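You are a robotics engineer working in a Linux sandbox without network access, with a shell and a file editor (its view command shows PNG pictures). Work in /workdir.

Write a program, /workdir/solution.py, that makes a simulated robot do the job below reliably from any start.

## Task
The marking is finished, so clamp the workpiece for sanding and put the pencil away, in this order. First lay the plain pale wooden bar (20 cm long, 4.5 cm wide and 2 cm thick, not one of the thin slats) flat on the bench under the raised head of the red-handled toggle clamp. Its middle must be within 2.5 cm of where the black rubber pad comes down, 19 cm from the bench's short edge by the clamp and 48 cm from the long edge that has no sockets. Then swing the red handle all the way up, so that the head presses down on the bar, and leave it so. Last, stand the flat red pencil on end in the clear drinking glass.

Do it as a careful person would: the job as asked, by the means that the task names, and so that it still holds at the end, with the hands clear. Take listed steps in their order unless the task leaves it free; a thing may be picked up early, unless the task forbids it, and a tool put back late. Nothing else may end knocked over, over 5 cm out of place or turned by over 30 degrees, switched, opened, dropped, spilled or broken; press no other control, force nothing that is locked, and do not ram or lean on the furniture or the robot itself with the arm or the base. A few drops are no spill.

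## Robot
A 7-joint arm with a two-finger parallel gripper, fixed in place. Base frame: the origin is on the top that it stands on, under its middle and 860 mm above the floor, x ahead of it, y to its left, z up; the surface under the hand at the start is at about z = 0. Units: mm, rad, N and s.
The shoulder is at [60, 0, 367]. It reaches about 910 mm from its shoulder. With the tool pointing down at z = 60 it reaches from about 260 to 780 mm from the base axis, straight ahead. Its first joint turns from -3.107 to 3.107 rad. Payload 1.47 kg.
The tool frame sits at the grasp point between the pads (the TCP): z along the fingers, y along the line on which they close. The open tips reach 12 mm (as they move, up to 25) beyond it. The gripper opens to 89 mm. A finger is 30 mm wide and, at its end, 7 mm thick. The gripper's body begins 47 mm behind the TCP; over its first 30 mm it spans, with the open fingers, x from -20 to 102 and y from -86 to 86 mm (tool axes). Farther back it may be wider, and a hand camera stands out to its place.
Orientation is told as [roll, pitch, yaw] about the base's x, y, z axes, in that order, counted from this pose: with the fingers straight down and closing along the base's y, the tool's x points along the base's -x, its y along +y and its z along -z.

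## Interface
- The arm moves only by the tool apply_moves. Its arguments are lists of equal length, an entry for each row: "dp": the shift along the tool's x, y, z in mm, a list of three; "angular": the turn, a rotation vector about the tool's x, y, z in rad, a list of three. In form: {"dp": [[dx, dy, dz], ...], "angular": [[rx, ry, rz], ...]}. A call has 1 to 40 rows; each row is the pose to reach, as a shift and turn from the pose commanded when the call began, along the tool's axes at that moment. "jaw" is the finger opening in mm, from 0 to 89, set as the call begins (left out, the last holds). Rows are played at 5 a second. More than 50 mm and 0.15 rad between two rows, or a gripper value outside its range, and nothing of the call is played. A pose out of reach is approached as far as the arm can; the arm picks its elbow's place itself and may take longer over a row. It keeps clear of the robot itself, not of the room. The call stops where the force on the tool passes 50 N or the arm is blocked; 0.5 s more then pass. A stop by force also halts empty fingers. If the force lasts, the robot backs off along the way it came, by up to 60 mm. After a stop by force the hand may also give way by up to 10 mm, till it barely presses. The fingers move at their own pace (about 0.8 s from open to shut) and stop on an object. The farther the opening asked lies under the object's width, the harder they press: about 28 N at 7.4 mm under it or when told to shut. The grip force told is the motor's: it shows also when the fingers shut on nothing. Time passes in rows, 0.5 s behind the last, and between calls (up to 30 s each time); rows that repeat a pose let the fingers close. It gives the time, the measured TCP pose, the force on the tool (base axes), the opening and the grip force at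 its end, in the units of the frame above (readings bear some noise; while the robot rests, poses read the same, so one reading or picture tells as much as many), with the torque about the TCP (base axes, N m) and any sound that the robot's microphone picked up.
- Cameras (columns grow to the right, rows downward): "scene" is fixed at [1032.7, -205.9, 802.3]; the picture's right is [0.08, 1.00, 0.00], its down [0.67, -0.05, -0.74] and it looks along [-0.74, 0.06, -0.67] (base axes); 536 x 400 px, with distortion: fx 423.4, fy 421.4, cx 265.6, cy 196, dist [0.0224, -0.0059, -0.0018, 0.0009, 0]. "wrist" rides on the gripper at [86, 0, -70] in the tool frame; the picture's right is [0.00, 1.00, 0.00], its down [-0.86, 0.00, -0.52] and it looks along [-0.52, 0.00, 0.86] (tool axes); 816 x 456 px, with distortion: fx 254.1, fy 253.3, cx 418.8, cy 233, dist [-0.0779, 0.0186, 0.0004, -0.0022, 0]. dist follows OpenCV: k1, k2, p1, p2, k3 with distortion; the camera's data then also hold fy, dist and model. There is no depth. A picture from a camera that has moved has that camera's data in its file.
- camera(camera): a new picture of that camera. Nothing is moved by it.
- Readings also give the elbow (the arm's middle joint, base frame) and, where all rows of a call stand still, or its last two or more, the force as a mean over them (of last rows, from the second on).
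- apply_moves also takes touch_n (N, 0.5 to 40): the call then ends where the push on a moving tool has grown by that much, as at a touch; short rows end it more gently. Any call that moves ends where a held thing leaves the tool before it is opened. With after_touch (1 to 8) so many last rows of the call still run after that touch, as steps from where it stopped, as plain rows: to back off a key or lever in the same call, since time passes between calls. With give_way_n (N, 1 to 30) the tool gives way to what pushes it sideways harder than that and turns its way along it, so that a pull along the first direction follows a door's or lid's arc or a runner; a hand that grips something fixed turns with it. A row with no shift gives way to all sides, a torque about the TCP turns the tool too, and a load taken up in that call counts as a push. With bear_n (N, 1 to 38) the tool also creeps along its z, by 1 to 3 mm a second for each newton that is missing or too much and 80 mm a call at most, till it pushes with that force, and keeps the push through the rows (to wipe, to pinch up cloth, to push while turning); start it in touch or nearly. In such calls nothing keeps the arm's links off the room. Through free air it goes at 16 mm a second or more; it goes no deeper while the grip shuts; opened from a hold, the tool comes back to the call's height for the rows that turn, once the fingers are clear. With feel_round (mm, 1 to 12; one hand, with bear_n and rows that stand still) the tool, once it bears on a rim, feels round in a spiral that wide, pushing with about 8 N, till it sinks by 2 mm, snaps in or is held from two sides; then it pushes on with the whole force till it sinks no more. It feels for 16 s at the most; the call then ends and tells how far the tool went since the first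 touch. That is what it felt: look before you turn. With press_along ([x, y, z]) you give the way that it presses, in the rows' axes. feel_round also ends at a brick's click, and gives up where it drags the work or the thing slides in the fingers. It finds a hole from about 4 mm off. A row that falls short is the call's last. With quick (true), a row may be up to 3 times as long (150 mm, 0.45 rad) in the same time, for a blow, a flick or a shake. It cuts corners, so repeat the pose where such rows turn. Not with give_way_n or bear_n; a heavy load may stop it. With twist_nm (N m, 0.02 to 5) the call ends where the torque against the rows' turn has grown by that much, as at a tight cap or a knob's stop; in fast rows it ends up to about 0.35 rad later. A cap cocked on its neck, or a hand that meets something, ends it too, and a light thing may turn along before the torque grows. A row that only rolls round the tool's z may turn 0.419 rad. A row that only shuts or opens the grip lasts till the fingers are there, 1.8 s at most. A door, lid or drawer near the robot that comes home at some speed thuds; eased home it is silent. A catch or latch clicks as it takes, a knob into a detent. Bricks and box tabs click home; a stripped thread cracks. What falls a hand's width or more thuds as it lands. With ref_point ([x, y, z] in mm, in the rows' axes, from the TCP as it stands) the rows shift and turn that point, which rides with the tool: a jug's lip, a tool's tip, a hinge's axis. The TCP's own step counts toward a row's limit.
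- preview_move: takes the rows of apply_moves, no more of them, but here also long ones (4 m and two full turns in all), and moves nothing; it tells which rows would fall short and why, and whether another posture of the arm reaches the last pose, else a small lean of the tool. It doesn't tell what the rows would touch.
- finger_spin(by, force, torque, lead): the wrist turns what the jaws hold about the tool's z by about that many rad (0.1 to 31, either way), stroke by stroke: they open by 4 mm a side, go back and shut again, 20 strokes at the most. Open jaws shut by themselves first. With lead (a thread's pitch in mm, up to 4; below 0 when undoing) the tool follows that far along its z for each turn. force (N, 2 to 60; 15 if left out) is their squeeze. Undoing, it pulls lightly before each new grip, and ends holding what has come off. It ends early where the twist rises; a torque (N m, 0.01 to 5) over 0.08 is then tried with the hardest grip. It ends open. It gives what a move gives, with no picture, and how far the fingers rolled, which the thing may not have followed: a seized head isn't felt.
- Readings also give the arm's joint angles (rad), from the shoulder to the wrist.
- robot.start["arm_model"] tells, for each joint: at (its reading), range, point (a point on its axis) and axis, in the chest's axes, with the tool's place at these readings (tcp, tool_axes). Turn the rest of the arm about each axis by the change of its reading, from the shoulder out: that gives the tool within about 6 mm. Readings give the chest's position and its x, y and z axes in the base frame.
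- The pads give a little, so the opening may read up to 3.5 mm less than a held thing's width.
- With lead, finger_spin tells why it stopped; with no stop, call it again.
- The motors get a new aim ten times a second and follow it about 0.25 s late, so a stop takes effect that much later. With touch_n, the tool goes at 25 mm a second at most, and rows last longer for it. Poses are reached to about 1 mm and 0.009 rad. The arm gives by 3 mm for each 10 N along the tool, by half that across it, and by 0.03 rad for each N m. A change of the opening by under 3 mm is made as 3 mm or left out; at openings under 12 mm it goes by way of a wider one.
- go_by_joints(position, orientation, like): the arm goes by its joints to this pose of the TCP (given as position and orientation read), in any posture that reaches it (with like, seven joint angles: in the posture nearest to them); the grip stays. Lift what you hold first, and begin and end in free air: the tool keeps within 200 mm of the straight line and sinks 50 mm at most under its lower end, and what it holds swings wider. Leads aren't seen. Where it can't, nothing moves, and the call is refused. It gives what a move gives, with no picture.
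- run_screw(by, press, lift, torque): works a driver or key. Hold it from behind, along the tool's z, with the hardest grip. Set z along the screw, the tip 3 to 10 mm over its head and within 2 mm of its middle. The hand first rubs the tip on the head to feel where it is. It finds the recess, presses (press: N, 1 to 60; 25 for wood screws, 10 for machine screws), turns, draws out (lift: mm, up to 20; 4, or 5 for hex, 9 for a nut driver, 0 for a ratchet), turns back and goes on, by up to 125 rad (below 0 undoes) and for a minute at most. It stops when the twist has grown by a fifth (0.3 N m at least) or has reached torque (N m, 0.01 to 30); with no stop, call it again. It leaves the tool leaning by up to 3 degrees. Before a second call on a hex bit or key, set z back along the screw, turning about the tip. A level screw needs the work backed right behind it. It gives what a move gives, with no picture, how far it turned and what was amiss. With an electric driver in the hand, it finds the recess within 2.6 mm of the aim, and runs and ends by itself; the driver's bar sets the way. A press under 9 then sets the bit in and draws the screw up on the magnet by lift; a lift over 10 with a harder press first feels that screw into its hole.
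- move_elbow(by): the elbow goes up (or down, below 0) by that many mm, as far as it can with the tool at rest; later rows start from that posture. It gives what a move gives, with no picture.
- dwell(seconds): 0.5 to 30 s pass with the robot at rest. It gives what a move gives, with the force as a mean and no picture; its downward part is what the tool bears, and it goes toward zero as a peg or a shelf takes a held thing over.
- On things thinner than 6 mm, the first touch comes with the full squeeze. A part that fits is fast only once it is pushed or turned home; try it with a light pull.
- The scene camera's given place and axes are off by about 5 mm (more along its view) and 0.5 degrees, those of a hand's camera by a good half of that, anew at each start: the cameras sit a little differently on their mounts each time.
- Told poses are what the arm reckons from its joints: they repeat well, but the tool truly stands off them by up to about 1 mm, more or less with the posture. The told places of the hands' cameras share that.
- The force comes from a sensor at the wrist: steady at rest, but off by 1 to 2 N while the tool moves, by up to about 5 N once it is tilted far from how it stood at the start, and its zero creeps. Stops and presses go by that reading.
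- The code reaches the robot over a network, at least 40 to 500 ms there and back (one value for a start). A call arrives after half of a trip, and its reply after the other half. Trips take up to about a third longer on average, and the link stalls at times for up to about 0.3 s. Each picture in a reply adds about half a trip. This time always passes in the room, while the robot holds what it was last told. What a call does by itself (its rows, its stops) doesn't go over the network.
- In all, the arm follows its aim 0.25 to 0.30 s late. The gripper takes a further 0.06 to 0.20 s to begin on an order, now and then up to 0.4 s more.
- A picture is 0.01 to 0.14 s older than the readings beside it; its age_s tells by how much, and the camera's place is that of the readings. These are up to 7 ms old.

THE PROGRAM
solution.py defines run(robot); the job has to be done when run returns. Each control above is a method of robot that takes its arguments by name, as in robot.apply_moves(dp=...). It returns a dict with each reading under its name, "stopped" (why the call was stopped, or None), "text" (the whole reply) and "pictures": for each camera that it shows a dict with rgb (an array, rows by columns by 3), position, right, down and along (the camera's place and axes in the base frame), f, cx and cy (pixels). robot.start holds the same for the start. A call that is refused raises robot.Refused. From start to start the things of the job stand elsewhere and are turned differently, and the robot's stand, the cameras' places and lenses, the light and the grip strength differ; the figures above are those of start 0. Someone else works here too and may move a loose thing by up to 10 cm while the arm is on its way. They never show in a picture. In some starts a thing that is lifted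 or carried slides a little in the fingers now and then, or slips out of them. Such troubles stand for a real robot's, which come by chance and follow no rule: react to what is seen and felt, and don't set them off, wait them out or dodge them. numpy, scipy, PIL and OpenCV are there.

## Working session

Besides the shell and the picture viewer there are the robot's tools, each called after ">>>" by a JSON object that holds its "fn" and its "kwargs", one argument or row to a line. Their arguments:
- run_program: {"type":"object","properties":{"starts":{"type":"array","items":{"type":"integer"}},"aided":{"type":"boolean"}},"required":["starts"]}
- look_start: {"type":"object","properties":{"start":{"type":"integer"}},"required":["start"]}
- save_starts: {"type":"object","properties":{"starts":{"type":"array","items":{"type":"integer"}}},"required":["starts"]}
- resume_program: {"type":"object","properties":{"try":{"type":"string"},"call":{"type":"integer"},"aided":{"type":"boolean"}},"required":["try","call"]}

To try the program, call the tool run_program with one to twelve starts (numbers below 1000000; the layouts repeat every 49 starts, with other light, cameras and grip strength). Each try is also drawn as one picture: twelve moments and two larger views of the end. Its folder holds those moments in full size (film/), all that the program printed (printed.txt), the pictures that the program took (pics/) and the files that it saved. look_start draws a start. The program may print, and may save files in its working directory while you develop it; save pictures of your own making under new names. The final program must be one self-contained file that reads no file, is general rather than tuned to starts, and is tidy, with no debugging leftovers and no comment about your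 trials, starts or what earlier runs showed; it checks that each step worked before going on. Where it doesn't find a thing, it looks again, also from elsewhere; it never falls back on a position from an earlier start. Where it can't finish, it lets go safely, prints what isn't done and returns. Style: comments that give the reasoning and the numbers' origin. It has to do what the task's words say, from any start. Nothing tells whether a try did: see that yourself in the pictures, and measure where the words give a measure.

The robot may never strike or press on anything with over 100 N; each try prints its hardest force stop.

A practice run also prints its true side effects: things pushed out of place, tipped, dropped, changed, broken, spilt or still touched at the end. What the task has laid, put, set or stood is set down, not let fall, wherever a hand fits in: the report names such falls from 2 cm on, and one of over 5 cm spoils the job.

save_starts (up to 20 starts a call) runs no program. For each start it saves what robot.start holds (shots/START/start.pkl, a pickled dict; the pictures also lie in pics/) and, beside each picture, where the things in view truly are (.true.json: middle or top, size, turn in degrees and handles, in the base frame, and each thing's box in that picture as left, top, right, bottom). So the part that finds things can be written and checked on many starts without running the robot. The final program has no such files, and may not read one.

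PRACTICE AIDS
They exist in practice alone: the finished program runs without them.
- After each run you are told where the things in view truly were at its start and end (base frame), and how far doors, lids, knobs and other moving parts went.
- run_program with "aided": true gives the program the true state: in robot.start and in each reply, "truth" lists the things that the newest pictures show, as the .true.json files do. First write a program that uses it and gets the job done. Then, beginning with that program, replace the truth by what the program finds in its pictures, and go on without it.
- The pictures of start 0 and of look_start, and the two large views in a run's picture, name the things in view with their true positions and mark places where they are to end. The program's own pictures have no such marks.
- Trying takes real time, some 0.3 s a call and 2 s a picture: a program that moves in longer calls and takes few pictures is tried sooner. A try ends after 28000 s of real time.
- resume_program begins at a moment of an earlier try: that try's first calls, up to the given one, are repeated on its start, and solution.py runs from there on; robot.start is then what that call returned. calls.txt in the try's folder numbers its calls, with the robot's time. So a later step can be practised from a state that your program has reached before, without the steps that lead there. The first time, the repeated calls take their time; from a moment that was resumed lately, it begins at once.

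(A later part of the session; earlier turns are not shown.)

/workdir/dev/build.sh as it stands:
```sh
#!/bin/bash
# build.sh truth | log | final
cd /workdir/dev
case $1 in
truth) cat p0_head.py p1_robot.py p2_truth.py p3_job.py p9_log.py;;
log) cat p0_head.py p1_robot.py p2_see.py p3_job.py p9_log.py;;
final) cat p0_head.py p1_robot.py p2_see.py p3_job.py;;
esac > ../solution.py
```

```bash
cd /workdir; sed -n 1,390p dev/p3_job.py
```

```text
# ------------------------------------------------------------------------------------- the job

# Openings leave about 10 mm a side: three times the most that a measured place is off by.
BAR_OPENING, PENCIL_OPENING, HANDLE_OPENING = 66.0, 34.0, 50.0
OVER_RIM = 130.0  # a height for the pencil's end that clears the rim even with its point and a slide
RIM_GAP = 5.0  # how far the pencil is left to tip onto the rim: just over the cameras' error
WIDTHS = {"bar": [BAR_WIDTH], "pencil": [PENCIL_WIDTH, PENCIL_HEIGHT]}  # as the fingers may find them
CAMERA_IN_TOOL = np.array([86.0, 0.0, -70.0])
LOOSE_THINGS = ("bar", "pencil", "glass")
SHOVE = 130.0  # how far round its last place a thing is looked for: someone may move it by 10 cm

# A grip on a lying thing: the tool's yaw over the thing's, how far from its middle the finger's
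# lowest part is (toward the camera's side), and the tool's lean. At the edge of the arm's reach
# the fingers may also come down askew, by twist, and turn the thing square as they shut.
Grip = namedtuple("Grip", "flip offset lean twist", defaults=[0.0])


def squared(place, grip):
    """Where a thing lies once the fingers have shut on it."""
    along = place.yaw + grip.flip
    x, y, _ = middle(place) + grip.offset * (heading(along) - heading(along + grip.twist))
    return Place(x, y, place.yaw + grip.twist)


def opening_for(width, grip):
    """An opening with 10 mm to spare on each side, also where the 30 mm wide fingers stand askew."""
    return min(89.0, (width + 20 + 24 * abs(np.sin(grip.twist))) / np.cos(grip.twist))


def grip_pose(place, grip, opening, height):
    """The pose for a grip, with the lowest finger corner at this height."""
    yaw = place.yaw + grip.flip
    axes = tool_axes(yaw, grip.lean)
    lowest = axes @ (-FINGER_HALF_WIDTH * np.sign(grip.lean), 0, tip_reach(opening))
    return middle(place) + grip.offset * heading(yaw) + height * UP - lowest, axes


def approach_path(place, grip, opening):
    """Down to a grip from 110 mm up, where the camera has the whole thing in view."""
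    return [grip_pose(squared(place, grip), grip, opening, height) for height in (110, 75, 40, 20, 0)]


def carry_path(start, grip, route, height):
    """Poses that carry the bar level, this high over the bench, along a route of places."""
    places = [start]
    for place in route:
        count = int(max(apart(places[-1], place) / 35, abs(place.yaw - places[-1].yaw) / 0.25)) + 1
        places += [Place(*p) for p in np.linspace(places[-1], place, count + 1)[1:]]
    return [grip_pose(place, grip, BAR_WIDTH, 1 + height) for place in places]


def in_tool(pose, points):
    return (points - pose[0]) @ pose[1]


def bar_balls(place, pose):
    """Tool-frame balls that fill the bar, which lies at place when the tool is at pose."""
    radius = BAR_HEIGHT / 2
    x, y = BAR_LENGTH / 2 - radius, BAR_WIDTH / 2 - radius
    ends = [in_tool(pose, to_base(place, [(-x, side, radius), (x, side, radius)])) for side in (-y, y)]
    return np.concatenate([rod_balls(start, end, radius, 11) for start, end in ends])


def pencil_balls(held):
    """Tool-frame balls that fill a held pencil; its point may be at the free end."""
    end, direction = held_line(held)
    return rod_balls(end - PENCIL_RED * direction, end + (PENCIL_POINT - 5) * direction, 5.0, 10)


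def load_middles(path, load):
    return placed(load, *map(np.array, zip(*path)))[..., :3].mean(-2)


def pencil_as_gripped(grip):
    return Held(PENCIL_RED / 2 - grip.offset, grip.lean)


def pencil_path(held, stations):
    """Poses that carry the pencil through stations: its middle's x and y, its free end's height,
    and that end's yaw and dip."""
    states = [np.array(stations[0], float)]
    for station in stations[1:]:
        change = station - states[-1]
        count = int(max(np.hypot(*change[:2]) / 35, np.abs(change[3:]).max() / 0.25)) + 1
        states += list(np.linspace(states[-1], station, count + 1)[1:])
    end, direction = held_line(held)
    path = []
    for x, y, height, yaw, dip in states:
        axes = tool_axes(yaw, held.tilt - dip)
        centre = np.array([x, y, height + PENCIL_RED / 2 * np.sin(dip)])
        path.append((centre - axes @ (end - PENCIL_RED / 2 * direction), axes))
    return path


class Job:
    def __init__(self, robot):
        self.robot = robot
        self.arm = Arm(robot)
        self.clamp = None
        self.handle = HANDLE_DOWN
        self.lever_touched = False  # since its angle was last seen
        self.places = dict.fromkeys(LOOSE_THINGS)  # as last seen
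        self.leads = {name: [] for name in LOOSE_THINGS}  # other places where a thing may be
        self.felt = {name: [] for name in WIDTHS}  # blocks for what a finger met beside a thing
        self.in_hand = None      # how the pencil is held
        self.as_gripped = None   # how it was held at first
        self.sight_error = None  # by how much the camera misjudged that
        self.taken_at = None     # the pose in which the pencil was gripped
        self.pencil_stands = False
        self.surveys = 0
        self.camera_offset = np.zeros(3)

    # ---- what is known

    def blocks(self, *without):
        """All that the arm has to keep clear of, but for the named things."""
        if self.clamp is None:
            # Till the bench is known, stay above the tallest tool on it (220 mm).
            return STAND + [box(Place(0, 0, 0), (-2000, -2000, 0), (2000, 2000, 230))]
        bar, pencil, glass = (self.places[name] for name in ("bar", "pencil", "glass"))
        things = {"head": head_blocks(self.clamp, self.handle),
                  "handle": handle_blocks(self.clamp, self.handle)}
        if bar:
            things["bar"] = [Block(bar, BAR_LENGTH / 2, BAR_WIDTH / 2, 0, BAR_HEIGHT, 0)]
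        if pencil and not self.in_hand:
            things["pencil"] = [Block(pencil, PENCIL_RED / 2 + 5, PENCIL_WIDTH / 2, 0, PENCIL_HEIGHT, 0)]
        if glass:
            top = GLASS_FLOOR + PENCIL_RED + PENCIL_POINT if self.pencil_stands else GLASS_HEIGHT
            things["glass"] = [cylinder(glass.x, glass.y, GLASS_RADIUS + 1, top)]
        loose = [block for name, some in things.items() if name not in without for block in some]
        return STAND + [box(self.clamp, *corners) for corners in FITTINGS] + sum(self.felt.values(), loose)

    def open_bench(self, name, centre, radius):
        """The spots round a point at which a loose thing can lie: on the bench, not in a fitting."""
        spots = spots_round(centre, radius, KINDS[name].step)
        u, v, _ = to_local(self.clamp, np.insert(spots, 2, 0, 1)).T
        free = (u > SHORT_EDGE) & (v > LONG_EDGE) & (v < 250)  # the back board begins at 250
        for low, high in FITTINGS:
            free &= (u < low[0]) | (u > high[0]) | (v < low[1]) | (v > high[1])
        return spots[free]

    def fall_risk(self, middles):
        """A cost for carrying a thing's middle along these points.

        What slips may bounce about as far as it falls, and beyond the bench's edge it is lost."""
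        u, v, height = to_local(self.clamp, middles).T
        inside = np.minimum(u - SHORT_EDGE, v - LONG_EDGE)
        return float((0.5 * np.clip(1 - inside / (40 + height), 0, 3) + height / 800).sum())

    def bar_in_place(self):
        # The task allows 25 mm. Half of that is asked for at first, so that a second measurement,
        # once the clamp is shut, doesn't contradict the first.
        bar, allowed = self.places["bar"], 21.0 if self.clamp_is_shut() else 12.0
        return bool(bar) and np.linalg.norm(to_local(self.clamp, middle(bar)) - PAD_SPOT) < allowed

    def clamp_is_shut(self):
        # The lever snaps home from about 12 degrees short of its stop, so it can't rest nearer.
        return self.handle > HANDLE_UP - np.radians(9)

    def undone(self):
        done = {"laying the bar under the clamp": self.clamp is not None and self.bar_in_place(),
                "shutting the clamp": self.clamp_is_shut(),
                "standing the pencil in the glass": self.pencil_stands}
        return [name for name, is_done in done.items() if not is_done]

    # ---- looking

    def look(self, camera="wrist"):
        picture = self.robot.camera(camera=camera)["pictures"][camera]
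        hand = (self.arm.pose, self.arm.opening) if camera == "wrist" else None
        return View(picture, hand, self.camera_offset)

    def follow(self, name, view):
        """Where a thing is now that was seen a moment ago, or None."""
        last = self.places[name]
        place = last and recognise(name, view, self.open_bench(name, middle(last), SHOVE), known=last)
        # Both ends look alike: keep the sense that the plans were made for.
        return place and place._replace(yaw=last.yaw + wrap(place.yaw - last.yaw, np.pi))

    def survey(self):
        """Pictures of all the bench in reach, from high up; each round looks from other places.

        With the hand turned aside, the picture's long way takes in the stand's foot too."""
        bearings, radius, aside = [((-1.0, 0.0, 1.0), 400, 0.0), ((-1.4, -0.5, 0.4, 1.3), 400, np.pi / 2),
                                   ((-1.4, -0.5, 0.5, 1.4), 470, 0.0)][self.surveys % 3]
        self.surveys += 1
        views = []
        for bearing in bearings[::-1] if self.arm.pose[0][1] > 0 else bearings:
            # With the tool leaning by 30 degrees, the hand camera looks straight down.
            position = self.arm.model.shoulder * (1, 1, 0) + radius * heading(bearing) + 380 * UP
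            options = [Option(0.0, [(position, tool_axes(bearing + way * aside, np.radians(30)))], None)
                       for way in (1, -1)]
            try:
                self.arm.begin(options, self.blocks())
            except NoWay:
                continue
            views.append(self.look())
            # With the arm at either side, the fixed camera sees what the arm hid at the other.
            if bearing in (bearings[0], bearings[-1]):
                views.append(self.look("scene"))
        return views

    def note_leads(self, name, views):
        centre = to_base(self.clamp, (330, -150, 0))  # the middle of the bench's free half
        self.leads[name] = leads(name, views, self.open_bench(name, centre, 700.0))
        self.places[name] = self.leads[name].pop(0) if self.leads[name] else None

    def look_down_on(self, point, height, unlike=None):
        """A picture from about straight above a point; with unlike, with the hand turned from that view."""
        blocks, options = self.blocks(), []
        outward = heading(np.arctan2(*(point - self.arm.model.shoulder)[1::-1]))
        for yaw, lean, out, higher in itertools.product(
                np.arange(12) * np.pi / 6, (15, 30), (0, 70, -70), (0, 60)):
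            axes = tool_axes(yaw, np.radians(lean))
            eye = point * (1, 1, 0) + out * outward + (height + higher) * UP
            path = [(eye - axes @ CAMERA_IN_TOOL, axes)]
            # The less the tool leans, the farther from the fingers is the point in the picture.
            cost = (lean / 20 + abs(out) / 50 + higher / 60
                    + path_crowding(path, self.arm.opening, blocks, self.arm.load))
            if unlike:
                cost += 1.5 * (1 + axes[:, 1] @ unlike.hand[0][1][:, 1])
            options.append(Option(cost, path, None))
        self.arm.begin(options, blocks)
        return self.look()

    def see_close(self, name, guess):
        """A view from above a guessed place, and where it shows the thing (or None)."""
        for _ in range(2):
            view = self.look_down_on(middle(guess), 330)
            place = recognise(name, view, self.open_bench(name, middle(guess), SHOVE))
            if place is None or apart(place, guess) < 60:
                break
            guess = place
        return view, place

    def locate(self, name):
        """Make sure of a thing's place from close by; search the bench if it isn't there."""
        for searches_left in (2, 1, 0):
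            for guess in filter(None, [self.places[name]] + self.leads[name]):
                try:
                    view, place = self.see_close(name, guess)
                except NoWay:
                    continue
                if place:
                    if name in self.felt and apart(place, guess) > 20:
                        self.felt[name] = []
                    self.places[name], self.leads[name] = place, []
                    return view
            if searches_left:
                self.note_leads(name, self.survey())
        raise Retry(f"the {name} isn't seen")

    def measure_glass(self):
        """Two pictures with the hand turned half round, so that the camera's tilt error evens out."""
        first = self.locate("glass")
        before = self.places["glass"]
        # The second one is from a little aside, so that the two see a pencil in the glass in depth.
        second = self.look_down_on(middle(before) + 50 * first.hand[0][1][:, 1], 330, unlike=first)
        place = self.follow("glass", second)
        if place:
            self.places["glass"] = halfway(place, before) if apart(place, before) < 15 else place
        return first, second

    def inspect_clamp(self):
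        """See how the lever stands and where the bar lies."""
        view = self.look_down_on(to_base(self.clamp, (0, -25, 0)), 320)
        if self.lever_touched:
            angle = handle_angle(view, self.clamp)
            if angle is None:
                raise Retry("the clamp's lever isn't seen")
            self.handle, self.lever_touched = angle, False
        place = self.follow("bar", view)
        if place:
            self.places["bar"] = place
        else:
            self.locate("bar")

    def measure_clamp(self, guess):
        """The clamp's place from two pictures with the hand turned half round, or None."""
        view, places = None, []
        for _ in range(2):
            view = self.look_down_on(middle(guess), 330, unlike=view)
            guess = recognise("clamp", view, spots_round(middle(guess), 60.0, KINDS["clamp"].step))
            if guess is None:
                return None
            places.append(guess)
        return halfway(*places)

    def find_things(self):
        self.arm.set_jaw(89)
        views = self.survey()
        if not any(view.hand for view in views):
            raise Retry("no viewpoint is in reach")
        self.camera_offset = self.camera_offset + camera_offset([view for view in views if view.hand])
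        in_reach = spots_round(self.arm.model.shoulder, 950.0, KINDS["clamp"].step)  # the arm's 910 mm
        for guess in leads("clamp", views, in_reach):
            try:
                self.clamp = self.measure_clamp(guess)
            except NoWay:
                continue
            if self.clamp:
                break
        else:
            raise Retry("the clamp isn't seen")
        for name in LOOSE_THINGS:
            self.note_leads(name, views)

    # ---- handling

    def back_off(self, *without):
        """Draw the hand up or back into free air, whichever way is clearer."""
        pose, blocks = self.arm.pose, self.blocks(*without)
        inward = -heading(np.arctan2(*(pose[0] - self.arm.model.shoulder)[1::-1]))
        ways = []
        for direction in (UP, -pose[1][:, 2], UP - pose[1][:, 2], UP + 0.4 * inward, UP - 0.4 * inward):
            direction = direction / np.linalg.norm(direction)
            path = between(pose, shifted(pose, 110 * direction), 8)
            hand = np.r_[palm_balls(self.arm.opening), finger_balls(self.arm.opening)]
            gaps = clearance(placed(hand, *map(np.array, zip(*path))), blocks)
            ways.append((float(np.minimum(gaps, 25).sum()) + 10 * direction[2], path))
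        for _, path in sorted(ways, key=lambda way: -way[0]):
            if path[-1][0][2] > pose[0][2] and self.arm.reaches(path):
                self.arm.move(path[-1], step=15.0)
                return

    def pick(self, name, options):
        """Grip a lying thing by the best of the options, looking again on the way down."""
        planned, width = self.places[name], max(WIDTHS[name])
        option = self.arm.begin(options, self.blocks())
        grip = option.choice[0]
        opening = opening_for(width, grip)
        self.arm.set_jaw(opening)
        # The second look is from just above the thing, so that a late shove is still noticed.
        for height in (110, 45):
            over_it = grip_pose(squared(self.places[name], grip), grip, opening, height)
            self.arm.must_move(over_it, step=15.0)
            seen = self.follow(name, self.look())
            along, across, _ = to_local(planned, middle(seen or planned))
            if seen is None or abs(along) > 20 or abs(across) > 12 or abs(seen.yaw - planned.yaw) > 0.12:
                self.places[name] = seen or planned
                raise Retry(f"the {name} isn't where it was")
            # From this low its sides are seen better than from above, but its ends worse.
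            self.places[name] = Place(*to_base(seen, (-along, 0, 0))[:2], seen.yaw)
        place = squared(self.places[name], grip)
        self.arm.must_move(grip_pose(place, grip, opening, 28), step=10.0)
        # Feel for the bench, or for a slat (5 mm) that lies close beside the thing. The pencil is
        # too thin to be gripped from a slat's top, unless it lies on that slat.
        contact = grip_pose(place, grip, opening, 0)[0][2]
        self.arm.feel_down(contact - 3, 3.0)
        landed = self.arm.pose[0][2] - contact
        if landed > (3.0 if name == "pencil" and not self.felt[name] else 9.0):
            x, y, _ = grip_pose(place, grip._replace(lean=0.0), opening, 0)[0]
            self.felt[name].append(Block(Place(x, y, place.yaw), 5.0, opening / 2 + 7, 0.0, landed, 0.0))
            raise Retry(f"a finger met something beside the {name}")
        # The tips come forward as they shut; leave them 1 mm of air on top of that.
        rise = tip_drop(width, grip.lean) - tip_drop(opening, grip.lean) + 1.0
        self.arm.move(shifted(self.arm.pose, rise * UP))
        self.arm.set_jaw(0)
        self.places[name] = place
        view = self.look()
        # A thing that is between the fingers can only have been moved lengthwise. The hand hides
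        # most of the bar now, but the pencil's long free end has to show.
        seen = self.follow(name, view)
        along, across, _ = to_local(place, middle(seen or place))
        moved = (abs(along) > 25 and abs(across) < 15) if seen else name == "pencil"
        if moved or not self.holds(name):
            self.arm.set_jaw(opening)
            raise Retry(f"the fingers didn't close on the {name} as planned")
        return option.choice, view

    def holds(self, name):
        # The pads give, so the opening reads up to 3.5 mm under the width.
        return any(-4.5 < self.arm.opening - width < 3 for width in WIDTHS[name])

    def put_down(self):
        """Set what the hand holds on whatever is under it, and let go."""
        if self.arm.load is not None and self.arm.opening > 4:
            lowest = over_bench(placed(self.arm.load, *self.arm.pose))
            try:
                self.arm.feel_down(self.arm.pose[0][2] - lowest - 10, 4.0)
            except Retry:
                pass
        self.arm.set_jaw(min(89.0, max(self.arm.opening + 20, PENCIL_OPENING)))
        self.arm.load = self.in_hand = None

    # ---- the bar

    def bar_options(self, grips, spots, entries):
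        """Grips on the bar, each with its best ways to lie crosswise at one of the spots.
```

```bash
cd /workdir; sed -n 391,780p dev/p3_job.py
```

```text
        Spots, and the entries from which they are come to, are (u, v) in the clamp's frame."""
        lying, options = self.places["bar"], []
        blocks, firm = self.blocks("bar"), self.blocks("bar", "pencil")
        crosswise = lying.yaw + wrap(self.clamp.yaw - lying.yaw, np.pi)
        for flip, (offset, lean, twist), spot, half_turns in itertools.product(
                (0.0, np.pi), grips, spots, (0, 1, -1)):
            grip = Grip(flip, offset, np.radians(lean), np.radians(twist))
            bar, opening = squared(lying, grip), opening_for(BAR_WIDTH, grip)
            goal = Place(*to_base(self.clamp, (*spot, 0))[:2], crosswise + half_turns * np.pi)
            down = approach_path(lying, grip, opening)
            load = bar_balls(bar, grip_pose(bar, grip, BAR_WIDTH, 1))
            laid = grip_pose(goal, grip, BAR_WIDTH, 1)
            # A finger may land on the pencil, which only makes the grip shallower.
            cost = (path_crowding(down, opening, firm) + min(path_crowding(down, opening, blocks), 2.0)
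                    + path_crowding([laid, backed(laid, 40)], BAR_OPENING, firm)
                    + path_crowding([laid], BAR_WIDTH, blocks, load)
                    + abs(lean) / 25 + abs(offset) / 15 + abs(twist) / 5 + 0.5 * abs(goal.yaw - bar.yaw))
            if not np.isfinite(cost):
                continue
            routes = []
            for u, v in entries:
                entry = Place(*to_base(self.clamp, (spot[0] + u, spot[1] + v, 0))[:2], goal.yaw)
                halfway = (np.array(bar) + entry) / 2
                detours = halfway + 130 * heading(self.clamp.yaw + np.arange(4) * np.pi / 2)
                routes += [[entry]] + [[Place(*detour), entry] for detour in detours]
            # Low is safe: should the bar slip, it hardly falls. Over the glass is the last resort.
            ways = []
            for height, dislike in ((18, 0.0), (30, 0.3), (125, 4.0)):
                if ways and min(way.cost for way in ways) < cost + dislike + 0.8:
                    break
                for route in routes:
                    path = (carry_path(bar, grip, route, height)
                            + carry_path(route[-1], grip, [goal], min(height, 30)))
                    length = sum(apart(a, b) for a, b in zip([bar] + route, route + [goal]))
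                    risk = (path_crowding(path[1:], BAR_WIDTH, blocks, load)
                            + self.fall_risk(load_middles(path, load)))
                    ways.append(Option(cost + dislike + length / 500 + risk,
                                       down + path + [laid], (grip, path)))
            options += sorted(ways, key=lambda way: way.cost)[:6]
        return options

    def bar_to_clamp(self):
        """The head comes down on the bar's middle, so the hand takes it near an end and leans away,
        which keeps the box on its back off the raised head. And since that head hangs over the
        spot, the bar comes in level: from the front, a corner or lengthwise."""
        return self.bar_options(((74, -18, 0), (78, -10, 0), (82, 0, 0), (-80, 42, 0)),
                                [PAD_SPOT[:2]], ((0, -55), (50, -40), (-50, -40), (125, -5), (-125, -5)))

    def bar_to_open_bench(self):
        """Any grip will do to bring the bar to a spot where it can be taken anew."""
        here = to_local(self.clamp, middle(self.places["bar"]))[:2]
        spots = [spot for spot in ((150, -100), (200, -200), (300, -120), (60, -250), (320, -300))
                 if np.linalg.norm(here - spot) > 60]
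        grips = [*itertools.product((0, -35, 35, -70, 70, -88), (0, 25), [0]),
                 *itertools.product((0, -60), [40], (-22, 22))]
        options = self.bar_options(grips, spots, [(0, 0)])
        pad = to_base(self.clamp, PAD_SPOT)
        return [o._replace(cost=o.cost + np.linalg.norm(o.path[-1][0] - pad) / 100) for o in options]

    def lay_bar(self):
        # The glass is the one loose thing that is tall enough to be knocked over in passing.
        self.locate("glass")
        self.locate("bar")
        if self.bar_in_place():
            return
        try:
            (grip, path), _ = self.pick("bar", self.bar_to_clamp())
        except NoWay:
            (grip, path), _ = self.pick("bar", self.bar_to_open_bench())
        gripped, expected = self.arm.pose, grip_pose(self.places["bar"], grip, BAR_WIDTH, 1)
        self.arm.load = bar_balls(self.places["bar"], gripped)
        higher = (gripped[0][2] - expected[0][2]) * UP
        path = [shifted(pose, higher) for pose in path]
        try:
            self.arm.must_move((np.r_[gripped[0][:2], path[0][0][2]], gripped[1]), step=6.0)
            # Anything that the bar brushes ends the move.
            self.arm.must_move(*path[1:], step=20.0, touch_n=8.0)
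            if not self.holds("bar"):
                raise Retry("the bar has slipped")
        finally:
            (x, y, _), = load_middles([self.arm.pose], self.arm.load)
            self.places["bar"] = Place(x, y, np.arctan2(*self.arm.pose[1][1::-1, 0]))
            self.put_down()
        self.back_off("bar")

    # ---- the clamp

    def swing_options(self):
        """Grips on the red handle, each with its arc up round the pivot.

        The closing line keeps its place on the handle (rolled round it by `roll`). The hand may
        turn about that line as the handle rises, since the pads let it."""
        frame = turn(UP, self.clamp.yaw)
        blocks = self.blocks("head", "handle")
        head_raised, head_down = head_blocks(self.clamp, self.handle), head_blocks(self.clamp, HANDLE_UP)
        angles = np.linspace(self.handle, HANDLE_UP, int((HANDLE_UP - self.handle) / 0.06) + 2)
        options = []
        for radius, roll, steep, lag, flip in itertools.product(
                (100, 80), np.radians((0, -20, 20, -38, 38)), np.radians((-15, 10, 35, 55)),
                np.radians((0, 20, 40, 55)), (1, -1)):
            path = []
            for angle in angles:
                # steep: how far the fingers point down along the handle instead of square to it
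                pitch = steep + lag * (angle - HANDLE_DOWN) / (HANDLE_UP - HANDLE_DOWN)
                axes = frame @ turn((1, 0, 0), angle) @ turn((0, 1, 0), roll) @ turn((1, 0, 0), -pitch) \
                    @ tool_axes(flip * np.pi / 2)
                # The handle lies 8 mm beyond the TCP, which is 17 mm in from the tips.
                path.append((to_base(self.clamp, lever_point(angle, radius)) - 8 * axes[:, 2], axes))
            way_in = [backed(path[0], 80), backed(path[0], 40)]
            way_out = [backed(path[-1], 40), backed(path[-1], 80)]
            cost = (1.5 * abs(roll) + 0.8 * lag + 0.4 * abs(steep) + (100 - radius) / 60
                    + path_crowding(way_in + path[::3] + way_out, HANDLE_OPENING, blocks)
                    + path_crowding(way_in + path[:1], HANDLE_OPENING, head_raised)
                    + path_crowding(path[-1:] + way_out, HANDLE_OPENING, head_down))
            options.append(Option(cost, way_in + path[::3] + path[-1:] + way_out, path))
        return options

    def shut_clamp(self):
        self.inspect_clamp()
        if not self.bar_in_place() or self.clamp_is_shut():
            return
        self.arm.set_jaw(HANDLE_OPENING)
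        arc = self.arm.begin(self.swing_options(), self.blocks()).choice
        self.lever_touched = True
        try:
            self.arm.must_move(backed(arc[0], 40), step=15.0)
            self.arm.must_move(arc[0], step=5.0, touch_n=6.0)
            self.arm.set_jaw(0)
            if not 10 < self.arm.opening < 30:
                raise Retry("the fingers didn't close on the handle")
            self.arm.move(*arc[1:])
            self.handle = HANDLE_UP
        finally:
            self.arm.set_jaw(HANDLE_OPENING)
            self.arm.move(backed(self.arm.pose, 80), step=15.0)

    def open_clamp(self):
        """Take back a clamping that missed the bar's middle.

        The toggle holds harder than the pads' friction, so shut fingers push the handle over."""
        blocks, options = self.blocks("head", "handle"), []
        for yaw, lean in itertools.product(np.arange(8) * np.pi / 4, np.radians((0, 25, 45))):
            axes = tool_axes(self.clamp.yaw + yaw, lean)
            # 22 mm are half the handle, half a finger and a little air at the handle's lower stop.
            arc = [(to_base(self.clamp, lever_point(angle, 100, 22)) - tip_reach(0) * axes[:, 2], axes)
                   for angle in np.linspace(self.handle + 0.15, HANDLE_DOWN, 20)]
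            way_in, way_out = [backed(arc[0], 70), arc[0]], backed(arc[-1], 70)
            cost = (lean + 0.5 * abs(np.sin(yaw)) + path_crowding(way_in, 0.0, self.blocks())
                    + path_crowding(arc[::4] + [arc[-1], way_out], 0.0, blocks))
            options.append(Option(cost, way_in + arc[4::5] + [way_out], arc))
        self.arm.set_jaw(0)
        arc = self.arm.begin(options, self.blocks()).choice
        self.lever_touched = True
        self.arm.must_move(arc[0], step=8.0, touch_n=6.0)
        self.arm.move(*arc[1:])
        self.handle = HANDLE_DOWN
        self.arm.move(backed(self.arm.pose, 70), step=15.0)
        self.arm.set_jaw(HANDLE_OPENING)

    # ---- the pencil

    def standing_pose(self, in_hand, stance, height, gap=17.0):
        """The pose that has the red part's free end at this height in the glass.

        The stance is the hand's yaw and the pencil's lean away from the hand. Standing on the
        floor, the pencil would be this gap short of the rim on that side."""
        (end, _), (yaw, lean) = held_line(in_hand), stance
        axes = tool_axes(yaw, in_hand.tilt + lean - np.pi / 2)
        foot = GLASS_MOUTH - PENCIL_HEIGHT / 2 - gap - (GLASS_HEIGHT - GLASS_FLOOR) * np.tan(lean)
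        return middle(self.places["glass"]) - foot * heading(yaw) + height * UP - axes @ end, axes

    def standing_options(self, in_hand):
        """The pencil leans by 5 degrees like the glass's wall, or by more if the arm needs that.

        Each way begins 80 mm short of the glass, where the camera has the whole rim in view."""
        glass, load, options = self.places["glass"], pencil_balls(in_hand), []
        rim = [cylinder(*(middle(glass) + GLASS_RADIUS * way)[:2], 1.0, GLASS_HEIGHT)
               for way in heading(np.arange(16) * np.pi / 8)]
        blocks = self.blocks("glass", "pencil") + rim
        for yaw, (lean, dislike) in itertools.product(np.arange(24) * np.pi / 12, ((5, 0.0), (20, 4.0))):
            stance = (yaw, np.radians(lean))
            path = [shifted(self.standing_pose(in_hand, stance, height), 80 * heading(yaw))
                    for height in (145, 115)]
            path += [self.standing_pose(in_hand, stance, height) for height in (OVER_RIM, 95, 55)]
            path += [self.standing_pose(in_hand, stance, GLASS_FLOOR, RIM_GAP)]
            path += [backed(path[-1], 35), backed(path[-1], 70)]
            cost = (dislike + path_crowding(path, PENCIL_OPENING, blocks)
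                    + path_crowding(path[:2], PENCIL_WIDTH, blocks, load)
                    + self.fall_risk(load_middles(path[:2], load)))
            options.append(Option(cost, path, stance))
        return options

    def low_routes(self):
        """Ways into the glass for the gripped pencil, such that it never has far to fall before:
        flat and just over the bench to some spot, where it is turned upright, and so to the glass."""
        (here,), load = load_middles([self.arm.pose], self.arm.load), self.arm.load
        yaw = np.arctan2(*self.arm.pose[1][1::-1, 0])
        glass, blocks, options = middle(self.places["glass"]), self.blocks(), []
        spots = [here, *(here + 90 * heading(np.arange(4) * np.pi / 2)),
                 *(glass + 170 * heading(np.arange(8) * np.pi / 4))]
        for way_in, _ in self.arm.rank(self.standing_options(self.in_hand), self.blocks("glass"))[:14]:
            (beside,), dip = load_middles(way_in.path[1:2], load), np.pi / 2 - way_in.choice[1]
            short_way = wrap(way_in.choice[0] - yaw)
            turns = [short_way] + [short_way - np.sign(short_way) * 2 * np.pi] * int(abs(short_way) > 1.8)
            for spot, change, (flat, upright) in itertools.product(spots, turns, ((0, 0.4), (0.6, 1))):
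                carry = pencil_path(self.in_hand, [(*here[:2], 25, yaw, 0),
                                                   (*spot[:2], 25, yaw + flat * change, 0),
                                                   (*spot[:2], 30, yaw + upright * change, dip),
                                                   (*beside[:2], 30, yaw + change, dip)])
                cost = (way_in.cost + path_crowding(carry[1:], PENCIL_WIDTH, blocks, load)
                        + self.fall_risk(load_middles(carry, load)))
                options.append(Option(cost, carry + way_in.path[1:],
                                      (way_in.choice, carry + way_in.path[1:2])))
        return options

    def pencil_options(self):
        """Grips near either end with a leaning tool, so that the hand needn't lie level over the
        glass. From 35 degrees on, the hand camera also sees the pencil's free end."""
        pencil, blocks, options = self.places["pencil"], self.blocks("pencil"), []
        for lean in (35, 45, 55):
            in_hand = pencil_as_gripped(Grip(0.0, -48.0, np.radians(lean)))
            standing = self.arm.rank(self.standing_options(in_hand), blocks)
            for flip, offset, twist in itertools.product((0.0, np.pi), (-48, -38), (0, -25, 25, -50, 50)):
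                grip = Grip(flip, offset, np.radians(lean), np.radians(twist))
                opening = opening_for(PENCIL_WIDTH, grip)
                path = approach_path(pencil, grip, opening)
                # Fingers that come down askew sweep the pencil round, which needs room too.
                turned = [squared(pencil, grip._replace(twist=part * grip.twist)) for part in (0.3, 0.6, 1)]
                swept = np.concatenate([rod_balls(*to_base(place, [(-70, 0, 4), (70, 0, 4)]), 7.0, 8)
                                        for place in turned])
                cost = (path_crowding(path, opening, blocks) + (lean - 35) / 20 + (offset + 48) / 10
                        + (standing[0][0].cost if standing else np.inf))
                if twist:
                    cost += 2 + abs(twist) / 15 + float(crowding(clearance(swept, blocks)))
                options.append(Option(cost, path, (grip,)))
        return options

    def check_pencil_in_hand(self, view):
        """It may have slid or turned between the pads. If the picture doesn't tell, touch will."""
        if not self.holds("pencil"):
            raise Retry("the pencil has slipped")
        seen = pencil_in_hand(view, self.as_gripped)
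        if seen:
            self.in_hand = Held(*(seen - self.sight_error))
            self.arm.load = pencil_balls(self.in_hand)

    def take_pencil(self):
        self.locate("pencil")
        (grip,), view = self.pick("pencil", self.pencil_options())
        self.in_hand = self.as_gripped = pencil_as_gripped(grip)
        self.taken_at = self.arm.pose
        # While it lies on the bench, its seat is known better than the camera can tell.
        self.sight_error = np.subtract(pencil_in_hand(view, self.in_hand) or self.in_hand, self.in_hand)
        self.arm.load = pencil_balls(self.in_hand)

    def carry_pencil(self):
        """Lift it and bring it upright to just short of the glass, low if the arm can. Gives the stance."""
        route = self.arm.best_from_here(self.low_routes(), self.blocks())
        self.arm.must_move(shifted(self.arm.pose, 20 * UP), step=5.0)
        if route is None:
            self.arm.must_move(shifted(self.arm.pose, 60 * UP), step=15.0)
            return self.travel_to_glass()
        stance, path = route.choice
        self.arm.must_move(*path, step=20.0)
        return stance

    def travel_to_glass(self):
        way_in = self.arm.begin(self.standing_options(self.in_hand), self.blocks())
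        self.arm.must_move(way_in.path[1], step=10.0)
        return way_in.choice

    def stand_pencil(self):
        # A pencil that has slipped from the hand may have landed in the glass.
        self.pencil_stands = pencil_in_glass(self.measure_glass(), self.places["glass"])
        if self.pencil_stands:
            return
        self.take_pencil()
        stance = self.carry_pencil()
        view = self.look()
        self.check_pencil_in_hand(view)
        # This slanted view is only good for telling whether the glass has been moved.
        seen = self.follow("glass", view)
        if seen is None or apart(seen, self.places["glass"]) > 15:
            self.measure_glass()
            stance = self.travel_to_glass()
        self.lower_pencil(stance)
        self.arm.set_jaw(PENCIL_OPENING)
        self.arm.load = self.in_hand = self.places["pencil"] = None
        self.pencil_stands = True
        self.arm.move(backed(self.arm.pose, 70), step=8.0)
        # From straight above, an upright pencil would show nothing but its pale point.
        aside = middle(self.places["glass"]) + 130 * heading(stance[0])
        views = self.look(), self.look_down_on(aside, 380)
        self.places["glass"] = self.follow("glass", views[1]) or self.places["glass"]
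        self.pencil_stands = pencil_in_glass(views, self.places["glass"])

    def lower_pencil(self, stance):
        """From just short of the glass, over its rim and down till the pencil stands on its floor."""
        aim = self.standing_pose(self.in_hand, stance, OVER_RIM)
        self.arm.must_move(shifted(aim, 70 * heading(stance[0])), aim, step=10.0)
        self.check_pencil_in_hand(self.look())
        aim = self.standing_pose(self.in_hand, stance, OVER_RIM)
        self.arm.must_move(aim, step=10.0)
        # Slowly, and only as far as a first touch, which would be on the rim if the aim is off.
        inside = self.standing_pose(self.in_hand, stance, GLASS_FLOOR + 25)[0][2]
        met_rim = self.arm.feel_down(inside, 3.0) and self.arm.pose[0][2] > inside + 15
        if not met_rim:
            # Glass is slippery: only close to the wall does the pencil stay steep once it is let go.
            by_the_wall = self.standing_pose(self.in_hand, stance, GLASS_FLOOR + 25, RIM_GAP)
            self.arm.move(by_the_wall, step=2.0, touch_n=2.5)
        if met_rim or not self.arm.feel_down(inside - 42, 3.0):
            self.arm.must_move((np.r_[self.arm.pose[0][:2], aim[0][2]], aim[1]), step=6.0)
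            raise Retry("the pencil didn't find the glass's floor")

    def put_pencil_back(self):
        """Lay it where it was taken from, which is known to be free and in reach."""
        path = [shifted(self.taken_at, height * UP) for height in (110, 50)]
        self.arm.begin([Option(0.0, path, None)], self.blocks())
        self.arm.must_move(path[-1], step=10.0, touch_n=3.0)
        self.put_down()

    # ---- the order of things

    def next_step(self):
        if self.clamp is None:
            return self.find_things
        if self.lever_touched:
            return self.inspect_clamp
        if not self.bar_in_place():
            return self.open_clamp if self.handle > HANDLE_DOWN else self.lay_bar
        if not self.clamp_is_shut():
            return self.shut_clamp
        if not self.pencil_stands:
            return self.stand_pencil
        return None

    def recover(self):
        """After a mishap: empty the hand and get it into free air."""
        if self.in_hand and self.holds("pencil"):
            self.put_pencil_back()
        if self.in_hand:
            # The arm stops when a thing leaves the hand, so it has fallen about here.
            (x, y, _), = load_middles([self.arm.pose], self.arm.load)
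            self.places["pencil"] = Place(x, y, 0.0)
            self.arm.load = self.in_hand = None
            self.arm.set_jaw(PENCIL_OPENING)
        if self.clamp and self.arm.pose[0][2] < 130:
            self.back_off("bar", "pencil")

    def let_go(self):
        """End safely: by the usual way if that works, else by setting down what is held on the spot."""
            return self.recover()
            self.put_down()
            self.back_off("bar", "pencil")

    def work(self):
        attempts, shaken = Counter(), False
        while (step := self.recover if shaken else self.next_step()):
            attempts[step] += 1
            if attempts[step] > (40 if shaken else 12):
                raise GiveUp(f"{step.__name__} didn't succeed")
            # What has failed twice is tried with other viewpoints and grips.
            self.arm.variety = 2.0 if attempts[step] > 2 else 0.0
            try:
                step()
                shaken = False
            except (Retry, self.robot.Refused) as trouble:
                print(f"{step.__name__}: {trouble}")
                shaken = True


def run(robot):
    job = Job(robot)
    try:
        job.work()
    except Exception as trouble:  # whatever it was, the hand isn't left holding or touching anything
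        print(f"Giving up: {trouble}")
        job.let_go()
    print("Not done: " + ", ".join(job.undone()) if job.undone() else "The job is done.")
```

```bash
cd /workdir; dev/build.sh log; python -m py_compile solution.py && echo ok; ls runs | tail -20
```

```text
ok
021_start61
021_start62
021_start65
021_start66
021_start69
021_start70
022_start1142
022_start1439
022_start148
022_start1538
022_start1839
022_start248
022_start347
022_start545
022_start61
022_start644
022_start841
022_start945
023_start347
024_start347
```

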